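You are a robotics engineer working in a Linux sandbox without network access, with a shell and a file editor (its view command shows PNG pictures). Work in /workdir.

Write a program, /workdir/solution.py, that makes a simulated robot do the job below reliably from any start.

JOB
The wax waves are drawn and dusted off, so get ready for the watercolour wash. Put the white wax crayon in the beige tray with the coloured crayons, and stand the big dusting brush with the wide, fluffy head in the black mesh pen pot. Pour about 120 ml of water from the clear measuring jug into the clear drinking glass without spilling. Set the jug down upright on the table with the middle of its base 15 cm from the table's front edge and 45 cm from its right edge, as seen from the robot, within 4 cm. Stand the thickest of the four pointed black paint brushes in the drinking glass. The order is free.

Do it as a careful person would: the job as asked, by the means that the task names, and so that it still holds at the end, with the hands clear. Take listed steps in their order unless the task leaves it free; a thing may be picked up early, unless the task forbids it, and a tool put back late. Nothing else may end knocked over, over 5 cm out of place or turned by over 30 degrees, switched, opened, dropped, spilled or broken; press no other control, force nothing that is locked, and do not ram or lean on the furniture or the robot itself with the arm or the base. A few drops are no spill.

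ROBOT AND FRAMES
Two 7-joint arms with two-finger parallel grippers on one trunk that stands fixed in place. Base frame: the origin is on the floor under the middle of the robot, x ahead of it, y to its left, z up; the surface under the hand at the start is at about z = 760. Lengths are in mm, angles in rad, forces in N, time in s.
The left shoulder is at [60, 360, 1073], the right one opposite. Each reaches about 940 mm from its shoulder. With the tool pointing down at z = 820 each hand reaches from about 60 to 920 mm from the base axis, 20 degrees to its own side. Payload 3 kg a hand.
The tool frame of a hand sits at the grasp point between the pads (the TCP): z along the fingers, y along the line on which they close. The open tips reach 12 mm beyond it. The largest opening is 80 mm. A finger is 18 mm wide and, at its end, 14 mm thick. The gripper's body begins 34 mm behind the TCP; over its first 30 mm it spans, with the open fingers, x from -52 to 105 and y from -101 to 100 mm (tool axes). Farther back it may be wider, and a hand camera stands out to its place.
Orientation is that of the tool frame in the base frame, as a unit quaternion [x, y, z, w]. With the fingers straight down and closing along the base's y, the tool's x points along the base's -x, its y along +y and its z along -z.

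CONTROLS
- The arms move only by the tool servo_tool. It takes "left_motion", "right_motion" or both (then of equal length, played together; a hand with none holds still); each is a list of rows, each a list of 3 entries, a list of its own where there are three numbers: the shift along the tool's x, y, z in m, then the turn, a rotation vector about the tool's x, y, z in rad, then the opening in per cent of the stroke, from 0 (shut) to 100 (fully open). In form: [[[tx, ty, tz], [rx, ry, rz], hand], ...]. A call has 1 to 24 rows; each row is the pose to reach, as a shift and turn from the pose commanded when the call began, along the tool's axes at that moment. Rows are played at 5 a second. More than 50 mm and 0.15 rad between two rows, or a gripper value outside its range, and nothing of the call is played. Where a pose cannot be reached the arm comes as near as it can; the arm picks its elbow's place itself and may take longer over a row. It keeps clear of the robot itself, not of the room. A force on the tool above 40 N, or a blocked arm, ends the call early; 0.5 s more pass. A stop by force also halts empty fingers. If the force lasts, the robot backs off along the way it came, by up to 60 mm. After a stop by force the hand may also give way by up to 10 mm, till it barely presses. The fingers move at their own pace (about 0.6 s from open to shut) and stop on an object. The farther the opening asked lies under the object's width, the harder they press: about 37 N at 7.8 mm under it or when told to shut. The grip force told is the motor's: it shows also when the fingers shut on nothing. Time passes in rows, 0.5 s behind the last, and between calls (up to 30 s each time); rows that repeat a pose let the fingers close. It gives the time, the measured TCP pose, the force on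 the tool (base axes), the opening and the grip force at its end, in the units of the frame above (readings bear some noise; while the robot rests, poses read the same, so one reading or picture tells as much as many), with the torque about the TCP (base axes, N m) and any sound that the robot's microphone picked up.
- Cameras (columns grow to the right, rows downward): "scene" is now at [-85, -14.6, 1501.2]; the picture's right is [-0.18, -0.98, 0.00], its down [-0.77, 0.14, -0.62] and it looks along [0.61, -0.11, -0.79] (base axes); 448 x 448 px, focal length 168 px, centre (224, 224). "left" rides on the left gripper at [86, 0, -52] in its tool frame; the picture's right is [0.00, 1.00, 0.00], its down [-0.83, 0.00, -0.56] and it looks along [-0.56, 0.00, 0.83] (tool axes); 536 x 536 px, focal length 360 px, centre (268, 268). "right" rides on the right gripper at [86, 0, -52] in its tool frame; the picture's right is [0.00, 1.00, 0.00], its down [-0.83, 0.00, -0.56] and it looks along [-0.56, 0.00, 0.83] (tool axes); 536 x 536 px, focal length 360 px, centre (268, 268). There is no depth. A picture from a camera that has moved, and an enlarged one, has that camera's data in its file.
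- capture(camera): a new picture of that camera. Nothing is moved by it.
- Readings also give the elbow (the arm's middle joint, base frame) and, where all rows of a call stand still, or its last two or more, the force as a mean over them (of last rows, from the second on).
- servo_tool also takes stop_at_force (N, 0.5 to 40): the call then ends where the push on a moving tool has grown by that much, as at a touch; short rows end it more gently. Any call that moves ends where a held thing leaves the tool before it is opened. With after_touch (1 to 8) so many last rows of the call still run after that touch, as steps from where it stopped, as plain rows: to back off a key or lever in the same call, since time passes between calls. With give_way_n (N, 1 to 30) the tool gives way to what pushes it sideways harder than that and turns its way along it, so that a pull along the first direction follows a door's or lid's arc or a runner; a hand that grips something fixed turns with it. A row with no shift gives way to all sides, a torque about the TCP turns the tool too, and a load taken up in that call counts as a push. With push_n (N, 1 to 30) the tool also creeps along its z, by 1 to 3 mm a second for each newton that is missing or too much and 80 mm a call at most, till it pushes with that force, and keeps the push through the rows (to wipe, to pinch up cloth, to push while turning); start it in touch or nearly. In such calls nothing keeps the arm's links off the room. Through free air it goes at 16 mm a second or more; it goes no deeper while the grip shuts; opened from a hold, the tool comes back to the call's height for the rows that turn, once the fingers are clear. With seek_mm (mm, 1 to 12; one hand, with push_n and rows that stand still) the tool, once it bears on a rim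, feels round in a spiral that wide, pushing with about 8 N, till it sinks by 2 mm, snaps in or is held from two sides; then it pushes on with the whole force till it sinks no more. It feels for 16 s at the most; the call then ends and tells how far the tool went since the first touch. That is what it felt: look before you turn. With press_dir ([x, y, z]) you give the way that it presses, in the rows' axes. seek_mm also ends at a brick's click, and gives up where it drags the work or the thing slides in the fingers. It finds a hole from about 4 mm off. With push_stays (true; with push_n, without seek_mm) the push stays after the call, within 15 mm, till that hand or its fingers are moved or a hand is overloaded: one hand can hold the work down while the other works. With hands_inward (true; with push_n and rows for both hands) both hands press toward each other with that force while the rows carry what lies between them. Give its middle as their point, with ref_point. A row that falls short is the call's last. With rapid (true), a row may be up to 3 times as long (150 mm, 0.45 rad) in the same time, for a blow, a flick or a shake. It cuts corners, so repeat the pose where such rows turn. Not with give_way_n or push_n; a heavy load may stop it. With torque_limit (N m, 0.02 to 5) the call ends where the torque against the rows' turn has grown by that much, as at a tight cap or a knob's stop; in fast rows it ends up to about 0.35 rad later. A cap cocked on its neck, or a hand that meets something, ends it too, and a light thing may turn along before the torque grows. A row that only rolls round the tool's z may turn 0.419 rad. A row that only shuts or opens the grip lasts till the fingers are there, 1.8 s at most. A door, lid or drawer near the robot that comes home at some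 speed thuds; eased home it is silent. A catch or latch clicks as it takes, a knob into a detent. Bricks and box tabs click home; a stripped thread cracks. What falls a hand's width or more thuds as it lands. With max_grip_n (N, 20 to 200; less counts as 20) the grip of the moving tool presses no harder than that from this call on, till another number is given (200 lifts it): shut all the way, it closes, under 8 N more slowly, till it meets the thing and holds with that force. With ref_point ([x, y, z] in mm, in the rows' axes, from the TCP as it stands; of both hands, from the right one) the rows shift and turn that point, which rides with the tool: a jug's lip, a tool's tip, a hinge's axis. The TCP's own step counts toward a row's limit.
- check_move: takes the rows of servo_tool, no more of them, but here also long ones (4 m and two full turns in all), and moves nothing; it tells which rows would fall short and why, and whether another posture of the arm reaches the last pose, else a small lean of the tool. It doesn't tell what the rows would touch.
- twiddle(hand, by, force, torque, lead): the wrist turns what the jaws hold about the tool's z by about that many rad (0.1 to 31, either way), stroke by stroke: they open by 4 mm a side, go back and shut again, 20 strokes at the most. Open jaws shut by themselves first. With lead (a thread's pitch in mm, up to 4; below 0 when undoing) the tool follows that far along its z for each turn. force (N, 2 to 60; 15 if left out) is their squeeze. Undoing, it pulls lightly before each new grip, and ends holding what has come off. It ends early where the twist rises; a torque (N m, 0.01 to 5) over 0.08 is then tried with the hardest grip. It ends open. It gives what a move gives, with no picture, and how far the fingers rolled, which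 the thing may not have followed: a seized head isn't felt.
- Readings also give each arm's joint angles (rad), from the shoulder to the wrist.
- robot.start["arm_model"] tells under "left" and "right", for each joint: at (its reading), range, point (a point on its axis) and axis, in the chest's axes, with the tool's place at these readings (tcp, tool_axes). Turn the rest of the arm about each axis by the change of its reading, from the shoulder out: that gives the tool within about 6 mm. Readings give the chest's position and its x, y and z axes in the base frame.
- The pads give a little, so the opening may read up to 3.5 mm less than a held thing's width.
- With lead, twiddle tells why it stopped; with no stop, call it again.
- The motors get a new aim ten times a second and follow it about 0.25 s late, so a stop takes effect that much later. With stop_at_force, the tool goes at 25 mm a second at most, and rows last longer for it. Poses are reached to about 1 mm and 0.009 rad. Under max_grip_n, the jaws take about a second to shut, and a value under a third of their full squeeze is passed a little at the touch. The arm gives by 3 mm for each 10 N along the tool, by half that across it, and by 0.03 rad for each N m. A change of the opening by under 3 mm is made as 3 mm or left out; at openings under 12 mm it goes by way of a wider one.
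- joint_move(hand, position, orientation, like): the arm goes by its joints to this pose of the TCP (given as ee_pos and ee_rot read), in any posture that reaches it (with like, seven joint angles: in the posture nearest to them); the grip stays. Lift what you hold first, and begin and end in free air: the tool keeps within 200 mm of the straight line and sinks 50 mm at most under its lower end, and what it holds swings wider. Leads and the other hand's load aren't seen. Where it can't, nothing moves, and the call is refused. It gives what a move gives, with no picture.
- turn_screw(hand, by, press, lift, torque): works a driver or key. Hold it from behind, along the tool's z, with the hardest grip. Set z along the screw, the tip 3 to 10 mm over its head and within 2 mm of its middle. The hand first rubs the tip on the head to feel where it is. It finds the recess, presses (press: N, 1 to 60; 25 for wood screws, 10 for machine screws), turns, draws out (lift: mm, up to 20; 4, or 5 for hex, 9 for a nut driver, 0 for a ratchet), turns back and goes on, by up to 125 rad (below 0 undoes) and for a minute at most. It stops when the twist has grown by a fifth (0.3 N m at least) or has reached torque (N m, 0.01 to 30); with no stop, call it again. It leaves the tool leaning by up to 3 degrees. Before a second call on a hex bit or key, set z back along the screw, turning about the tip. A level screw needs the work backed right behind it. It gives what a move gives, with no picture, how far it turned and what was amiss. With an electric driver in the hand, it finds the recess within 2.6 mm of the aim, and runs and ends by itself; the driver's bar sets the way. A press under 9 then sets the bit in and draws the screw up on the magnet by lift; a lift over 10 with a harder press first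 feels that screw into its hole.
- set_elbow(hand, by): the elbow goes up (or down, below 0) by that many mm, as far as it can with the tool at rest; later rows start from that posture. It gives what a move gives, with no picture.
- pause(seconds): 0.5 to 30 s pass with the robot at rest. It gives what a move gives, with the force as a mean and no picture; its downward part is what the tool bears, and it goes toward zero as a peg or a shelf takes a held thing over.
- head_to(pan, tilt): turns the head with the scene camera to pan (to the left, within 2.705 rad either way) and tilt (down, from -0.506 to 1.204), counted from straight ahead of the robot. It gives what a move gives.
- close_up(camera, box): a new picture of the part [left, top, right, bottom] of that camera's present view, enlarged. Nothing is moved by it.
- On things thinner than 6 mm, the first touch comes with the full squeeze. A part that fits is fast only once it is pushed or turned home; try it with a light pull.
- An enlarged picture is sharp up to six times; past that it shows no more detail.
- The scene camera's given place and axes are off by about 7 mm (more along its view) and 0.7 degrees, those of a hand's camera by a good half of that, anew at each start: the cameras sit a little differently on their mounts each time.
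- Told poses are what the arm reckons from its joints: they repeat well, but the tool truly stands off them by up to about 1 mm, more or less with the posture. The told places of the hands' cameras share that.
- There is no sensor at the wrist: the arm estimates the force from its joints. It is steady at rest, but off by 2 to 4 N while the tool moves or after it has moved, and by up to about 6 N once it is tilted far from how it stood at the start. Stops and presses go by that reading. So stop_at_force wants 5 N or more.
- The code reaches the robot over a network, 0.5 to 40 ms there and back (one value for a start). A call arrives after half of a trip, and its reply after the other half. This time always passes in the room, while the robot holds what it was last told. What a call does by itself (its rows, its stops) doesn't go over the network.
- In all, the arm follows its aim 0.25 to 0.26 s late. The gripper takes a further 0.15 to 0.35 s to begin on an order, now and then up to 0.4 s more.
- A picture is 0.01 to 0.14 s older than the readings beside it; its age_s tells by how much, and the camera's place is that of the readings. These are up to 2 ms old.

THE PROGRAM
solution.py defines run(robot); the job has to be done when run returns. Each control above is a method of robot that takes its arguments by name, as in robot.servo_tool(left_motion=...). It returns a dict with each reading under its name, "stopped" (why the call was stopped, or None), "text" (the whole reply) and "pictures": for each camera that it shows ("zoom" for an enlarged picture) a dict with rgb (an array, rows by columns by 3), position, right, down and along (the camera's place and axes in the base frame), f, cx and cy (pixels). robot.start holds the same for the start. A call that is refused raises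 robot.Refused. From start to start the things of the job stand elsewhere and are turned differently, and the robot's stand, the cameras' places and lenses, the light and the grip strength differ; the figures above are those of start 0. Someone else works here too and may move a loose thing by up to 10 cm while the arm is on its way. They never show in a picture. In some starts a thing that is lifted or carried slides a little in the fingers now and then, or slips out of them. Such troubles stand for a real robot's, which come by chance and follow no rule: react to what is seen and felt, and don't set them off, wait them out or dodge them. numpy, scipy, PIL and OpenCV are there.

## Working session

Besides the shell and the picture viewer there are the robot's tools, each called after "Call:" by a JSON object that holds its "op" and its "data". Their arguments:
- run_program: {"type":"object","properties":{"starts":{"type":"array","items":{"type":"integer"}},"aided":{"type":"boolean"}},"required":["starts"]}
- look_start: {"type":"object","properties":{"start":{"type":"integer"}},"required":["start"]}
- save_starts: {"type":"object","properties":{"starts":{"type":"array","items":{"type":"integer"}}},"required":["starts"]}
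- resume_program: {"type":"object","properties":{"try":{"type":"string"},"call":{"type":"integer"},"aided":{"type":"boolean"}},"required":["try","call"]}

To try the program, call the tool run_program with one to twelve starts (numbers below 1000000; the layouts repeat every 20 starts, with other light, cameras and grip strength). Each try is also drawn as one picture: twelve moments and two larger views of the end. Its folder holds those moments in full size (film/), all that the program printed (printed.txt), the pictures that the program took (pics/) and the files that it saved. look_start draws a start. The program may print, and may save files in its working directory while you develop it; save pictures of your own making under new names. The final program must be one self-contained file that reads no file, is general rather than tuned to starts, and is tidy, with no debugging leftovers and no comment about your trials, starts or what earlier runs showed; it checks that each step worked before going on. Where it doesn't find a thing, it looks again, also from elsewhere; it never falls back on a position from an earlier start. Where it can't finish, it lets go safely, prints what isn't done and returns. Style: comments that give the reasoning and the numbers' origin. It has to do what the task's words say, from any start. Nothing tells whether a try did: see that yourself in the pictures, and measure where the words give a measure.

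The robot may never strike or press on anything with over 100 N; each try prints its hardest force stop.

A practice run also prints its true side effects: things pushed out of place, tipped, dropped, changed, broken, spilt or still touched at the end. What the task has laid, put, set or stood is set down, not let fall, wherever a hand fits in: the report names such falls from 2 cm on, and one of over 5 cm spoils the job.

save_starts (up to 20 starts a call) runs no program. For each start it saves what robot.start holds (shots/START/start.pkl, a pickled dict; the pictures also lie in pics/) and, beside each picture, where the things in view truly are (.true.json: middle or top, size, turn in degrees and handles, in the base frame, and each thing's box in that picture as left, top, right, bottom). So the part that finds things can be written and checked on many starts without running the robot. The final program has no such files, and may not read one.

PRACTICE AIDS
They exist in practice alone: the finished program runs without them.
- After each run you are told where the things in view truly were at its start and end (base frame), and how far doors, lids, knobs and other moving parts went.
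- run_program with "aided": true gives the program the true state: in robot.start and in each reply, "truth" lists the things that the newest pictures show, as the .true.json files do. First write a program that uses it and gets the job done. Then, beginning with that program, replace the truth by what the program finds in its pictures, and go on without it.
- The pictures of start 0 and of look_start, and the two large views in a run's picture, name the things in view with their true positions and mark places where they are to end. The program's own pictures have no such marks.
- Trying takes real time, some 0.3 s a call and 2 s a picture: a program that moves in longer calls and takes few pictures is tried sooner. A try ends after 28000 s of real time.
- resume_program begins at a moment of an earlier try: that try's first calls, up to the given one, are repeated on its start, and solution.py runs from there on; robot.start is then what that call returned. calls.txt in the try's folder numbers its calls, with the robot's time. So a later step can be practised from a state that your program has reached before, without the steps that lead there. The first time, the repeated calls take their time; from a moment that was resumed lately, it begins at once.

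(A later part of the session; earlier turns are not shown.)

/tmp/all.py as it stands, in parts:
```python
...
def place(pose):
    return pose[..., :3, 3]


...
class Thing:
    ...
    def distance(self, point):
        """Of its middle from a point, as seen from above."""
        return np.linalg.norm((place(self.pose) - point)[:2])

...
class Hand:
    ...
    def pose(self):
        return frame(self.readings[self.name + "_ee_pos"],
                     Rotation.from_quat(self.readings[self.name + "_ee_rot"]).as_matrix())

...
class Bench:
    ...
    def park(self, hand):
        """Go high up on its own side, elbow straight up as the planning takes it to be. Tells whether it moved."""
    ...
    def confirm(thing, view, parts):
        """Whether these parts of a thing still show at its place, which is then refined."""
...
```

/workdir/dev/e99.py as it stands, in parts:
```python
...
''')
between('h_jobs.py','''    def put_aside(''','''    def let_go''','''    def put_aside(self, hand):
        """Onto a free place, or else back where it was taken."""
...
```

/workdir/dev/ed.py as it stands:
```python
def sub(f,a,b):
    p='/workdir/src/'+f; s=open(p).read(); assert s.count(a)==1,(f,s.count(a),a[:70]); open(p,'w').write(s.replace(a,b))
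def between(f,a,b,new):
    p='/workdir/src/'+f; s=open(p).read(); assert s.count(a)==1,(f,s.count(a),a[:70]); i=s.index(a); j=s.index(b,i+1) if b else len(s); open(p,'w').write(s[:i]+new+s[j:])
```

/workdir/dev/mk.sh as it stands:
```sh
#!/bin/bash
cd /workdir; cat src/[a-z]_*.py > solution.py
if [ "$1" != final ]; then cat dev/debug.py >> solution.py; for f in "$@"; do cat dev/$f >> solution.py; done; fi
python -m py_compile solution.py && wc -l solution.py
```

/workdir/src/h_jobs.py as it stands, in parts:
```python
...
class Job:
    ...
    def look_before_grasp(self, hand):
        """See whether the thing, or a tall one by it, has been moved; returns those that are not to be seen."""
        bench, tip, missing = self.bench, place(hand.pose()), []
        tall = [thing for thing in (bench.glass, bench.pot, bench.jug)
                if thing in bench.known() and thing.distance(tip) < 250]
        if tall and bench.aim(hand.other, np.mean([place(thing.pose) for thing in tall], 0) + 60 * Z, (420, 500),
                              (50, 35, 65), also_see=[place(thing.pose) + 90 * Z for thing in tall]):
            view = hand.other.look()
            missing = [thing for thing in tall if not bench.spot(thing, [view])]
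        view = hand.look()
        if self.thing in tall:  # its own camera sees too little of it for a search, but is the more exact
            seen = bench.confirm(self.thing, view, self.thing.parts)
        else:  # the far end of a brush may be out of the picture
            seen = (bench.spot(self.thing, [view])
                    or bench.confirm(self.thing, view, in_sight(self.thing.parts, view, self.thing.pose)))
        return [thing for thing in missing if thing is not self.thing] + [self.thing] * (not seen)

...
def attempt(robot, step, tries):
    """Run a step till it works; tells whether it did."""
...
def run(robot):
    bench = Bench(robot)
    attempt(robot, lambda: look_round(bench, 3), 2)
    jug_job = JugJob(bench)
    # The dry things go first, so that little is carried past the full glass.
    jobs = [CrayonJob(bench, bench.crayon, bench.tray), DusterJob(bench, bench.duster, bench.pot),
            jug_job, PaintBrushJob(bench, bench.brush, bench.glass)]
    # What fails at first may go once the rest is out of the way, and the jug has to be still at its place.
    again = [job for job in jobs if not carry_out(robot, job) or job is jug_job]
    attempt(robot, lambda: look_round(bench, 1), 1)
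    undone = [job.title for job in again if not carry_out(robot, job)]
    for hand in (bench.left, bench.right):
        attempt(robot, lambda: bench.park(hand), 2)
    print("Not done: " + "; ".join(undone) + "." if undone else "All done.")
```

View /tmp/m.png

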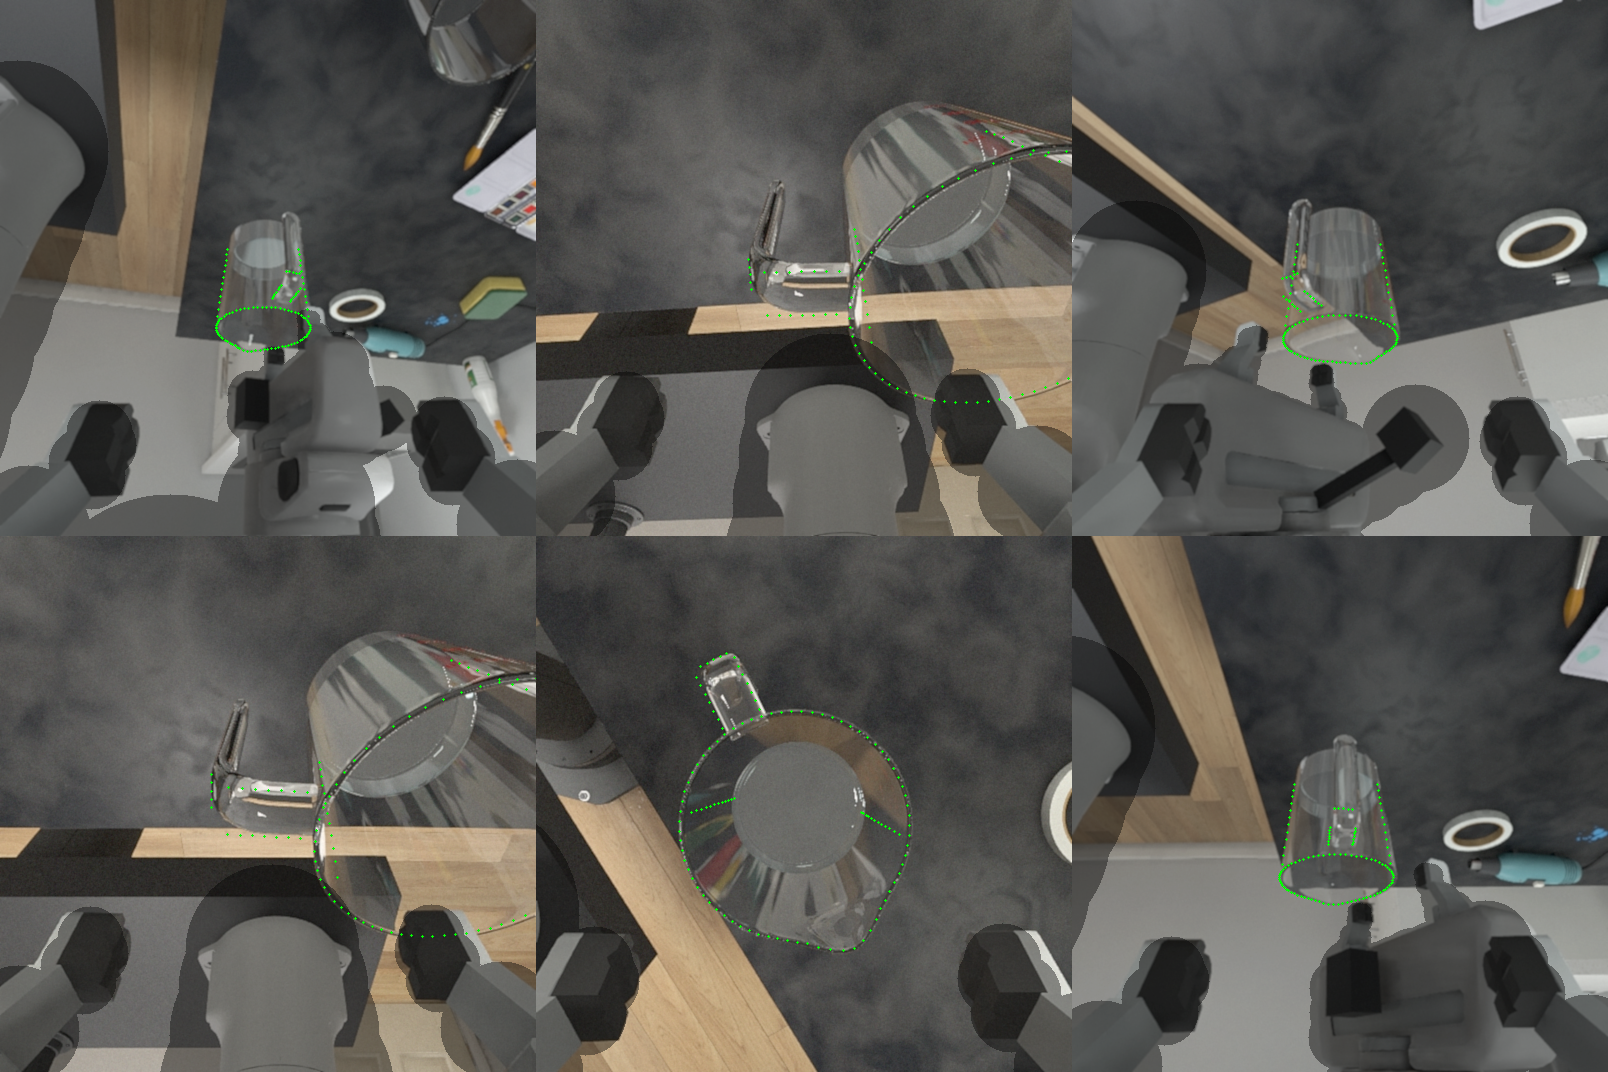

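```bash
cd /workdir/dev; python - <<'EOF'
from ed import *
sub('h_jobs.py','''        bench, tip, missing = self.bench, place(hand.pose()), []
''','''        bench, tip, missing, before = self.bench, place(hand.pose()), [], self.thing.pose
''')
sub('h_jobs.py','''            seen = bench.confirm(self.thing, view, self.thing.parts)
''','''            if self.thing.distance(place(before)) < 8:
                self.thing.pose = before  # from the side, streaks of light on the jug may pass for its handle
            seen = bench.confirm(self.thing, view, self.thing.parts)
''')
sub('h_jobs.py','''    for hand in (bench.left, bench.right):
        attempt(robot, lambda: bench.park(hand), 2)
''','''    if jug_job.poured > 1.15 * jug_job.wanted:
        undone.append(f"keep the water to about {jug_job.wanted:.0f} ml")
    for hand in (bench.left, bench.right):
        attempt(robot, lambda: bench.park(hand), 2)
''')
EOF
cat ../runs/030_start226/printed.txt; grep -n -A45 "took jug" ../runs/030_start226/log.txt | grep -v "level" | cut -c1-150 | head -48; sed -n 236,300p ../src/h_jobs.py
```

```text
Trouble: the dusting brush slipped out of the fingers.
Trouble: the right arm was stopped: stopped in row 11 (right hand): the held thing left the tool; the commanded pose is now the measured one.
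Trouble: the jug slipped out of the fingers.
The glass holds about 121 ml.
The jug stands 153 mm from the front edge and 451 mm from the right one.
The jug stands 153 mm from the front edge and 453 mm from the right one.
All done.
92:[849|423] took jug right (542.2,-368.0,873.0 y-85 t0) at [ 79.  -0. 113.] width 48.5 28.1
93-[849|423] best right None None 0 (542.2,-368.1,888.2 y-85 t0) [-0.3  0.1  0.3  2.5 -0.1  0.6 -1.6]
94-[861|428] route 30.0
95-[882|431] TROUBLE the right arm was stopped: stopped in row 11 (right hand): the held thing left the tool; the commanded pose is now the measured o
96-[882|431] route 30.0
97-[905|436] TROUBLE the jug slipped out of the fingers
98-[917|443] best right 52 (0.1, 0) 251 (560.0,-258.5,1024.8 y-166 t29) [-0.   0.3  0.3  1.8 -0.1  1.6  0. ]
99-[920|443] spot jug [44] True (522.3,-282.9,760.0 y-61 t0) same 0.17 other 0.49
100-[925|446] best right 1 (3.1, 0) 1 (561.2,-351.6,952.0 y-151 t0) [-0.2  0.   0.2  2.4 -0.   0.8 -0.5]
101-[934|452] best left 24 (0.2, 0) 33 (431.7,-127.5,1098.1 y120 t6) [-1.  -0.4  1.8  1.8  0.5  1.1 -0.4]
102-[938|452] spot jug [45] True (520.5,-284.4,760.0 y-61 t0) same 0.81 other 0.55
103-[940|452] confirm jug 46 True 4 0.65 (519.7,-283.9,760.0 y-61 t0)
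104-[953|460] spot jug [47] True (520.8,-284.6,760.0 y-61 t0) same 0.72 other 0.54
105-[953|460] just_moved jug 47 False
106:[963|464] took jug right (557.8,-353.0,873.0 y-151 t0) at [ 79.  -0. 113.] width 48.3 27.5
107-[963|464] best right None None 0 (557.7,-353.0,887.5 y-151 t1) [-0.2  0.2  0.2  2.4 -0.   0.6 -0.5]
108-[978|470] route 0
109-[984|472] best right 19 (4.2, 0) 9 (563.8,-343.2,903.8 y-165 t0) [-0.1  0.1  0.2  2.4 -0.   0.6 -0.2]
110-[1000|479] best left 6 (0.4, 0) 17 (679.0,73.9,1017.3 y45 t34) [-0.2  0.8  0.7  1.3  0.1  1.4 -2. ]
111-[1001|479] spot glass [48] True (489.1,-71.6,760.0 y0 t0) same 0.59 other 0.27
112-[1002|479] hold jug 48 True 0.80 [ 0.4  0.7 -0.2] [-0.8 -1.1 -1. ] (543.1,-269.6,790.5 y-75 t1)
113-[1013|483] hold jug 49 True 0.68 [ 0.4  0.7 -1.1] [ 0.  -3.2  1.1] (536.2,-252.1,798.8 y-74 t12)
114-[1020|486] hold jug 50 True 0.63 [ 1.6  2.2 -1.4] [-4.  -1.2 -2.7] (531.3,-228.5,815.9 y-74 t25)
115-[1028|489] hold jug 51 True 0.62 [ 0.2  1.1 -1.1] [ 0.2 -4.1  2.3] (524.1,-204.6,830.0 y-76 t33)
116-[1033|490] hold jug 52 True 0.71 [ 1.2  1.  -1.3] [ 0.7 -2.6  0.9] (525.7,-209.9,834.1 y-75 t40)
117-[1043|492] hold jug 53 True 0.69 [ 0.7  1.3 -1.3] [ 0.1 -2.8  1.8] (526.7,-213.5,839.5 y-75 t44)
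119-[1054|493] hold jug 54 True 0.73 [ 1.1  1.1 -1.1] [ 0.4 -2.2  1.2] (528.3,-218.5,846.5 y-75 t50)
121-[1080|496] hold jug 55 True 0.72 [ 0.6  1.6 -1.7] [ 0.3 -2.5  1.9] (527.6,-219.9,850.5 y-74 t51)
123-[1100|499] hold jug 56 True 0.71 [ 0.8  1.3 -1.4] [ 0.2 -2.8  1.9] (530.5,-220.8,852.5 y-76 t53)
125-[1128|501] hold jug 57 True 0.73 [ 0.9  1.1 -1.5] [ 1.1 -2.7  3. ] (528.2,-222.8,856.3 y-75 t55)
127-[1154|504] hold jug 58 True 0.72 [ 0.6  1.4 -1.8] [ 1.6 -3.   3.3] (528.5,-221.7,859.5 y-75 t57)
129-[1187|506] hold jug 59 True 0.71 [ 1.5  0.2 -1.2] [ 0.6 -2.7  3.4] (534.1,-224.2,863.7 y-76 t60)
131-[1223|509] hold jug 60 True 0.71 [ 1.5  0.2 -1.2] [ 1.1 -2.8  3.4] (529.1,-222.9,868.3 y-75 t62)
133-[1255|512] hold jug 61 True 0.70 [ 1.5  0.1 -1.5] [ 0.3 -2.8  3.6] (529.5,-222.6,871.6 y-74 t64)
135-[1287|514] hold jug 62 True 0.71 [ 1.5  0.3 -1.2] [ 0.6 -2.9  3.7] (530.2,-223.6,876.6 y-76 t66)
137-[1315|516] hold jug 63 True 0.71 [ 1.6  0.2 -1.1] [ 1.  -2.9  3.8] (529.4,-224.0,878.8 y-75 t68)
139-[1344|519] hold jug 64 True 0.75 [ 1.6  0.2 -1.5] [ 1.4 -2.8  4.7] (529.0,-222.7,879.2 y-74 t68)
142-[1378|524] calm 45.5 45.75
143-[1426|541] route 30.0
144-[1434|544] best right 10 (1.3, 0) 64 (459.6,-360.2,908.5 y-152 t2) [-0.1 -0.1  0.1  2.7  0.1  0.6 -0.6]
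145-[1448|550] best left 18 (1.3, 0) 40 (228.2,-101.7,1096.5 y135 t26) [-0.2 -1.2  1.2  2.4  1.2  1.1 -0.3]
146-[1451|550] hold jug 67 True 0.67 [ 2.6 -0.8 -0.2] [ 2.6 -2.   2.6] (422.4,-294.4,791.4 y-61 t1)
147-[1472|559] felt right 6.1 (461.5,-360.4,875.7 y-150 t3) [0.6, 1.6, -3.9]
148-[1483|564] spot jug [68] True (423.4,-293.8,760.0 y-57 t0) same 0.65 other 0.32
149-[1504|576] best left 39 (2.4, 0) 14 (570.9,122.5,855.6 y-91 t25) [-1.6 -1.   1.9  2.2  1.6  1.3  1. ]
150-[1512|581] best right 54 (4.0, 0) 42 (516.0,-69.4,1100.5 y-90 t6) [ 0.2 -0.1  0.3  2.1  0.1  1.1 -1.1]
151-[1514|581] spot glass [69] True (490.5,-69.9,760.0 y0 t0) same 0.58 other 0.29
            raise Trouble(reason)

        for pose in (*path[1:-1], raised(path[-1], 10)):
            if hand.feel_toward(pose) > 5:
                back_out(f"the {self.thing.name} met something on its way down")
            way_back.append(pose)
        tips_free = tip_height(path[-1]) - 4  # they would drag on the table, or the tray's floor, as they open
        hand.feel_toward(raised(path[-1], -min(self.overtravel, tips_free)), 1.5)
        if window and self.bench.has_moved(self.home, hand.other.look(*window)):
            back_out(f"the {self.home.name} has been moved")
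        self.release(hand)

    def release(self, hand):
        self.thing.pose, hand.load = hand.pose() @ hand.held, None
        hand.set_opening(min(80, hand.width + self.release_margin))
        hand.move(hand.pose() @ DRAW_BACK, 12.0)

    def bare_under(self, poses):
        """How much of the table is bare under the thing, at each of these poses."""
        outline = self.thing.balls[::1 + len(self.thing.balls) // 40, :3]
        return np.array([self.bench.bare_share(points) for points in carried(poses, outline)])

    def site_costs(self, hand, poses):
        """Of resting places for the thing: on the bare table, with room to pick it up by the best grasp."""
        bench, thing = self.bench, self.thing
        bare = self.bare_under(poses)
        on_table = balls_at(poses, thing.balls)[..., 0].min(1) > place(bench.corner)[0] + 15
        tools = [poses[:, None] @ inverse(grasp.held) for grasp in self.grasps() if grasp.cost == 0]
        again = np.min([bench.reach_cost(hand, tool) + bench.room_cost(tool, hand_balls(80), [thing])
                        for tool in tools], 0)
        return (bench.room_cost(poses[:, None], thing.balls, [thing], 60) + 2 * np.minimum(again, 10)
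                + np.where(on_table & (bare > 0.7), 10 * (1 - bare), np.inf))

    def free_places(self, hand, held):
        """Deliveries to free places, the nearer the better."""
        now = hand.pose() @ held if hand.load else self.thing.pose
        front = place(self.bench.corner)[0]
        poses = np.array([self.thing.resting(front + depth, now[1, 3] + aside, azimuth(now[:3, 0]) + yaw * DEG)
                          for depth in (70, 140, 210) for aside in range(-300, 301, 75) for yaw in range(0, 360, 60)])
        paths = np.stack([raised(poses, TRAVEL_HEIGHT), poses], 1) @ inverse(held)
        far = np.linalg.norm(place(poses) - place(now), axis=1) / 300
        return self.path_costs(hand, held, paths) + self.site_costs(hand, poses) + far, paths

    def put_aside(self, hand):
        """Onto a free place, or else back where it was taken."""
        self.bench.park(hand.other)
        costs, paths = self.free_places(hand, hand.held)
        index = self.bench.go_to_best(hand, costs, paths)
        if index is None:
            if self.bench.try_go(hand, raised(self.taken_at, HOVER)):
                self.set_down(hand, [hand.pose(), self.taken_at])
                self.thing.fallen = True  # it may lie on something again
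            raise Trouble(f"there is no free place for the {self.thing.name}")
        self.set_down(hand, paths[index])

    def let_go(self, hand):
        """The last resort: lower the load onto whatever is under it."""
        hand.feel_toward(self.thing.resting_under(hand.pose() @ hand.held) @ inverse(hand.held))
        self.thing.fallen = True
        self.release(hand)

    def in_hand(self):
        return next((hand for hand in self.hands if hand.load is self.thing), None)

    def bring_within_reach(self):
```

```bash
cd /workdir/dev; sed -n 300,494p ../src/h_jobs.py; sed -n 75,187p ../src/f_arm.py
```

```text
    def bring_within_reach(self):
        """Move a hemmed-in thing to a freer place, by whatever grasp fits. Tells whether there was one."""
        hand = self.pick_up(self.free_places)
        if hand is not None:
            self.put_aside(hand)
        return hand is not None

    def find_fallen(self):
        self.bench.find(self.thing)

    def holder(self):
        """The hand that has the thing, which is picked up if need be."""
        if self.thing.fallen:
            self.find_fallen()
        hand = self.in_hand() or self.pick_up(self.deliveries)
        if hand is None and self.bring_within_reach():
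            hand = self.pick_up(self.deliveries)
        if hand is None:
            self.bench.find(self.thing)
            raise Trouble(f"no hand can get at the {self.thing.name}")
        return hand


class StickJob(Job):
    """Pinch a long thin thing off the table."""
    stations = ()     # places to grip along the stick, the best first
    surface = 0.0     # how far over the table it may lie
    best_pitch = 0.0  # degrees, of the hand along the stick
    pitches = (0, -15, 15, -25, 25, -35, 35, -45, 45)
    # Degrees off square to the stick, the opening, and the side to which the fingers keep in a tight spot.
    ways_down = ((0, 50, 0), (-17, 50, 0), (17, 50, 0), (0, 28, 0), (0, 28, -1), (0, 28, 1))

    def grasps(self):
        """Pinches with the hand pitched along the stick; one set askew turns the stick as it shuts."""
        pose, found = self.thing.pose, []
        slope = -np.arcsin(pose[2, 0]) if abs(pose[2, 0]) > 0.5 else 0.0  # counts only where it stands in a cup
        along = turn(azimuth(pose[:3, 0]) * Z) @ turn(slope * Y)
        for station, pitch, flip in itertools.product(self.stations, self.pitches, (0, np.pi)):
            point, lift = carried(pose, X[None] * station)[0], carried(self.thing.perch, X[None] * station)[0, 2]
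            square = frame(point) @ along @ turn(pitch * DEG * Y) @ turn(flip * Z) @ DOWN
            tips_clear = self.surface + max(0, lift - 2) + 1.2  # a little more than the arm errs
            square = square @ frame(-Z * max(2, tips_clear - tip_height(square)) / np.cos(pitch * DEG))
            fits = gap(balls_at(square, PALM_BALLS), balls_at(pose, self.thing.balls)) > 0
            cost = abs(station - self.stations[0]) / 20 + abs(pitch - self.best_pitch) / 25 if fits else np.inf
            radius = self.thing.radius(station)
            for skew, opening, side in self.ways_down:
                aside = side * (opening / 2 - radius - 3.5) * Y  # one finger passes 3.5 mm from the stick
                found.append(Grasp(frame(point) @ turn(skew * DEG * Z) @ frame(-point) @ square @ frame(aside),
                                   inverse(square) @ pose, 2 * radius, opening,
                                   cost + abs(skew) / 15 + (50 - opening) / 25 + 1.5 * abs(side)))
        return found

    def side_views(self):
        """A picture from either side of the stick, which together tell its height and slope; or none."""
        middle, yaw = place(self.thing.pose), azimuth(self.thing.pose[:3, 0])
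        hand = self.bench.hand_near(middle)
        views = [hand.look(middle, 160) for side in (1, -1) if self.bench.aim(
            hand, middle, (320, 380, 460), (65, 78, 52), lambda bearing: 3 * side * np.sin(bearing - yaw))]
        return views if len(views) == 2 and apart(views[0].told, views[1].told)[0] > 120 else []

    def find_fallen(self):
        """It may have come to lie aslant on something else."""
        self.bench.find(self.thing)
        views = self.side_views()
        if views:
            fit_perch(self.thing, views)

    def just_moved(self, hand):
        """Moved lengthwise, a stick would still fill the fingers, and only a picture tells."""
        slides = np.arange(-110, 111, 2)
        scores = score(self.thing.parts, [hand.look()], np.array([self.thing.pose @ frame(s * X) for s in slides]), 1.5)
        return scores[np.abs(slides) < 15].max() < 0.85 * scores.max()


class CrayonJob(StickJob):
    """Lay the crayon flat in the tray, beside the coloured ones."""
    title = "put the white crayon in the tray"
    stations = (-2, -14, 10, -26, 22)
    ways_down = (*StickJob.ways_down, (-35, 50, 0), (35, 50, 0))
    surface, feel_under = 4.0, 11.0  # it lies on a mat with paper, or lower on the bare table
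    release_margin = 12.0            # the fingers open inside the tray
    slides = np.linspace(-27, 27, 31)
    print_as_taken = None

    def watch(self, hand, path, shun):
        """The other hand's camera only has to see the tray."""
        corners = carried(self.home.pose, np.array([[-50, 0, 10], [50, 0, 10]]))
        aimed = self.bench.aim(hand.other, place(self.home.pose), (430, 520, 620), (45, 32, 60), shun, corners, path)
        return (place(self.home.pose), 210) if aimed else None

    @staticmethod
    def wrapper_print(view, poses):
        """The print on the crayon's upper side, freed of light and shade, if it lay at each of these poses."""
        top = np.array([[x, y, 0] for y in np.linspace(-2.4, 2.4, 5) for x in range(-40, 32)])
        tones = np.log1p(sample(view.map("tone", 2), view.project(carried(poses, top) + 3.5 * Z)[0]))
        return unit(np.tanh(8 * (tones - cv2.blur(tones, (7, 1)))))

    def take(self, hand, grasp):
        super().take(hand, grasp)
        self.print_as_taken = self.wrapper_print(hand.look(), (hand.pose() @ hand.held)[None])[0]

    def measure_hold(self, hand, view, near=None):
        """The hand hides the crayon from the side, but its own camera sees whether the wrapper's print has moved."""
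        poses, weights = self.possible_holds(hand, self.taken_as, range(-30, 31), self.slides)
        alike = self.wrapper_print(hand.look(), poses) @ self.print_as_taken * weights
        if alike.max() > 0.45:
            hand.held = inverse(hand.pose()) @ poses[alike.argmax()]
        return True  # another look would show the same, and the tray has 13 mm to spare

    def deliveries(self, hand, held):
        """Across the tray's empty half (83 x 97 mm), slantwise so that the 88 mm crayon has room."""
        slants = [sign * slant for slant in (52, 128, 35, 145, 68, 112) for sign in (1, -1)]
        poses = np.array([self.home.pose @ frame([29, 0, 6.2]) @ turn(slant * DEG * Z) for slant in slants])
        paths = np.stack([raised(poses, HOVER), raised(poses, 30), poses], 1) @ inverse(held)
        return self.path_costs(hand, held, paths, [self.home]) + np.repeat([0, 1, 1], 4), paths

    def in_tray(self):
        ends = carried(inverse(self.home.pose) @ self.thing.pose, np.outer([-42, 42], X))
        return (np.abs(ends) < [73, 50, 20]).all()

    def run(self):
        bench = self.bench
        if self.thing.fallen and self.in_tray():
            self.find_fallen()
            if self.in_tray() and self.pick_up(self.deliveries) is None:  # it lies where no finger fits
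                return
        hand = self.holder()
        _, path, window = self.line_up(hand, self.deliveries, self.watch, self.home)
        self.set_down(hand, path, window)
        hand.set_opening(80)
        hand.move(raised(hand.pose(), 70))
        view = hand.look()
        bench.spot(self.home, [view, hand.other.look(*window)])
        if not bench.spot(self.thing, [view]):
            bench.find(self.thing)
        if not self.in_tray():
            raise Trouble("the crayon does not lie inside the tray")


class BrushJob(StickJob):
    """Stand a brush in a cup, leaning away from the hand, so that it tips only a little onto the rim."""
    lean = 22 * DEG       # at rest on the rim it leans by about 35 degrees
    foot = 0.0            # the end that goes down, along the brush
    least_standing = 0.0  # a match under this is not the brush in its cup

    def standing(self, bearing, lean, offset, height):
        """The brush leaning toward a bearing, its foot that far along the bearing from the cup's middle."""
        return (frame(place(self.home.pose) + heading(bearing) * offset + Z * height) @ turn(bearing * Z)
                @ turn((lean - np.pi / 2) * Y) @ turn(np.pi * (self.foot > 0) * Z) @ frame(-self.foot * X))

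    def deliveries(self, hand, held):
        (floor, _), (rim, _) = self.home.profile
        seat = 16 - (rim - floor) * np.tan(self.lean)  # leaves over 10 mm both at the foot and at the rim
        poses = np.array([[self.standing(bearing, self.lean, offset, height)
                           for offset, height in ((0, rim + 35), (0, rim - 8), (seat, floor))] for bearing in BEARINGS])
        paths = poses @ inverse(held)
        costs = self.path_costs(hand, held, paths) + 1.5 * np.cos(BEARINGS - self.toward_watcher(hand)) ** 2
        for later in {self.bench.brush, self.bench.glass} & set(self.bench.known([self.thing, self.home])):
            way = place(later.pose) - place(self.home.pose)  # do not lean over where a hand has yet to work
            costs += 5 * ramp(np.cos(BEARINGS - azimuth(way)), -0.1, 1) * ramp(np.linalg.norm(way), 420, 200)
        return costs, paths

    def seen_standing(self, views):
        """Whether the brush leans in the cup, foot on its floor and shaft on its rim."""
        (floor, _), (rim, radius) = self.home.profile
        self.bench.spot(self.home, views)
        parts = [part for part in self.thing.parts  # the cup veils the rest, and water displaces it
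                 if abs(part.points[:, 0].mean() - self.foot) > rim]
        poses = np.array([self.standing(bearing, lean, radius - 8 - (rim - floor) * np.tan(lean), floor)
                          for bearing in np.arange(0, 360, 3) * DEG for lean in np.arange(18, 43, 2) * DEG])
        pose, match = best_fit(parts, views, poses, 6, (1.5, 3, 3), (0, 2 * DEG, 2 * DEG))
        if match < self.least_standing:
            return False
        self.thing.pose = pose
        return True

    def stands(self):
        """Look down at the cup for the brush, from three sides if need be."""
        bench, target = self.bench, place(self.home.pose) + 100 * Z
        bench.park(bench.right)
        behind = azimuth(target - place(self.thing.pose))  # from the side that it leans to, it would show end-on
        return any(bench.aim(bench.left, target, (380, 450), (60, 75, 45), lambda bearing: -3 * np.cos(bearing - side))
                   and self.seen_standing([bench.left.look(target, 180)])
                   for side in behind + np.array([0, 100, -100]) * DEG)

    def take_from_cup(self):
        """Tells whether a grasp fits."""
        views = self.side_views()
        hand, index = self.approach(self.deliveries) if views and self.seen_standing(views) else (None, None)
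        if hand is not None:
            self.take(hand, self.grasps()[index])
        return hand is not None

    def run(self):
        fell_in = self.thing.fallen and self.thing.distance(place(self.home.pose)) < 60 and self.stands()
    """Shares of a way, one a row, with a gentle start and end; no step is over 1 / count."""
    steps = np.concatenate([[0.4], np.ones(int(np.ceil(count))), [0.4]]) if count > 1 else np.ones(1)
    return np.cumsum(steps) / steps.sum()


def straight(start, goal, step, spin=0.1):
    """Rows from one pose to another, at most step mm and spin rad apart."""
    distance, angle = apart(start, goal)
    twist = rotation_of(inverse(start) @ goal)
    return [frame((place(goal) - place(start)) * share) @ start @ turn(twist * share)
            for share in eased(max(distance / step, angle / spin))]


class Hand:
    """One arm with its gripper and camera."""

    def __init__(self, robot, name, readings):
        self.robot, self.name, self.readings = robot, name, readings
        chest = frame(readings["chest position"], np.transpose(readings["chest axes"]))
        self.arm = Kinematics(robot.start["arm_model"][name], chest, SIDE[name])
        self.other = None
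        self.mount = np.zeros(6)
        self.asked_opening = self.opening()
        self.load = None  # the thing that it holds
        self.held = None  # that thing's pose in the tool frame
        self.width = None  # the opening at which the fingers met it

    def pose(self):
        return frame(self.readings[self.name + "_ee_pos"],
                     Rotation.from_quat(self.readings[self.name + "_ee_rot"]).as_matrix())

    def joints(self):
        return np.array(self.readings[self.name + "_joint angles"])

    def opening(self):
        return self.readings[self.name + "_opening"]

    def shape(self):
        """The hand and its load, in the tool frame."""
        balls = hand_balls(self.opening())
        return balls if self.load is None else np.vstack([balls, balls_at(self.held, self.load.balls)])

    def body(self):
        """The whole arm as it stands."""
        return np.vstack([balls_at(self.pose(), hand_balls(self.opening())),
                          self.arm.forearm_balls(self.joints()[None])[0], self.arm.upper_balls(self.joints())])

    def look(self, point=None, reach=None):
        """A picture; given a point, one enlarged to so many mm around it."""
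        if point is None:
            picture = self.robot.capture(camera=self.name)["pictures"][self.name]
        else:
            lens = self.robot.start["pictures"][self.name]
            local = carried(inverse(self.pose() @ CAMERA), point[None])[0]
            half = int(min(lens["cx"], lens["f"] * reach / local[2]))
            u, v = map(int, np.clip(lens["cx"] + lens["f"] * local[:2] / local[2], half, 2 * lens["cx"] - half))
            picture = self.robot.close_up(camera=self.name,
                                          box=[u - half, v - half, u + half, v + half])["pictures"]["zoom"]
        fingers = balls_at(self.pose(), finger_balls(self.opening()))
        return View(picture, self.mount, np.vstack([fingers, self.arm.pedestal, self.other.body()]))

    def rows(self, poses):
        """The poses as servo_tool and check_move take them; 1 per cent of the stroke is 0.8 mm."""
        percent, rows, twist = float(np.clip(self.asked_opening / 0.8, 0, 100)), [], np.zeros(3)
        for step in inverse(self.pose()) @ np.array(poses):
            short = rotation_of(step)  # past half a turn, the way round has to stay that of the last row
            twist = min((short, short - 2 * np.pi * unit(short)), key=lambda way: np.linalg.norm(way - twist))
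            rows.append([(place(step) / 1000).tolist(), twist.tolist(), percent])
        return {self.name + "_motion": rows}

    def can_follow(self, poses, then=()):
        """Ask the robot whether the arm can go this way, and on through a few more poses."""
        picks = np.unique(np.linspace(0, len(poses) - 1, MOST_ROWS - len(then)).round().astype(int))
        reply = self.robot.check_move(**self.rows([poses[k] for k in picks] + list(then)))
        return not any("would fall short" in key for key in reply)

    def follow(self, poses, **options):
        """Play the rows. Returns whether they ran to their end, which only a touch that was asked for prevents."""
        for first in range(0, len(poses), MOST_ROWS):
            rows = poses[first:first + MOST_ROWS]
            self.readings.update(self.robot.servo_tool(**self.rows(rows), **options))
            if self.load is not None and self.opening() < 0.5 * self.width - 1:
                thing, self.load = self.load, None
                thing.pose, thing.fallen = thing.resting_under(self.pose() @ self.held), True
                raise Trouble(f"the {thing.name} slipped out of the fingers")
            if self.readings["stopped"]:
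                if "stop_at_force" in options:
                    return False
                raise Trouble(f"the {self.name} arm was stopped: {self.readings['stopped']}")
            distance, angle = apart(self.pose(), rows[-1])
            if distance > 8 or angle > 0.06:  # far more than a load bends the arm
                raise Trouble(f"the {self.name} arm fell short")
        return True

    def move(self, goal, step=30.0):
        self.follow(straight(self.pose(), goal, step))

    def feel_toward(self, goal, step=5.0):
        """Go slowly till the goal or a touch, and return how far off the goal still is.

        The force reading wanders by some 4 N, so a stop is a touch only when it comes again at the same place.
        """
        left = np.inf
        while not self.follow(straight(self.pose(), goal, step), stop_at_force=6.0):
            before, left = left, apart(self.pose(), goal)[0]
            if before - left < 2.0 or left < 1.0:
                return left
        return 0.0

    def set_opening(self, opening):
        if abs(opening - self.asked_opening) > 1:
            self.asked_opening = opening
            self.follow([self.pose()] * 5)  # the fingers need up to a second
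```

```bash
cd /workdir/dev; grep -n -B3 -A4 "left the tool" ../runs/030_start226/calls.txt | cut -c1-260; head -3 ../runs/030_start226/calls.txt | cut -c1-200; grep -l "left the tool" ../runs/*/printed.txt | while read f; do echo $f; grep -A1 "left the tool" $f | cut -c1-90; done
```

```text
1 0.1 s check_move
2 2.4 s servo_tool
3 2.4 s capture
../runs/003_start0/printed.txt
STOP stopped in row 6 (right hand): the held thing left the tool; the commanded pose is no
 lift ([466.0, -320.0, 832.0], -87.0, 0, [760.0, 905.0], [[471.0, -400.0, 840.0]], 0.0, 29
../runs/005_start5/printed.txt
STOP stopped in row 5 (right hand): the held thing left the tool; the commanded pose is no
 lift ([417.0, -339.0, 832.0], -39.0, 0, 0.0, [0.0, 0.3, -0.9], [-0.08, 0.27, 0.08])
../runs/014_start75/printed.txt
up 214.6 [429.3, -365.3, 999.2] 0.0 22.2 [0.7, -1.7, -1.6] stopped in row 6 (right hand): 
t: 214.6
../runs/024_start205/printed.txt
Trouble: the left arm was stopped: stopped in row 2 (left hand): the held thing left the t
The jug stands 152 mm from the front edge and 449 mm from the right one.
../runs/026_start9/printed.txt
CRASH Trouble('the right arm was stopped: stopped in row 4 (right hand): the held thing le
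../runs/030_start226/printed.txt
Trouble: the right arm was stopped: stopped in row 11 (right hand): the held thing left th
Trouble: the jug slipped out of the fingers.
```

```bash
cd /workdir
dev/mk.sh; cd dev; awk 'length>120' ../src/*.py; python -c "import ast;ast.parse(open('/workdir/solution.py').read())"
```

```text
2023 solution.py
```

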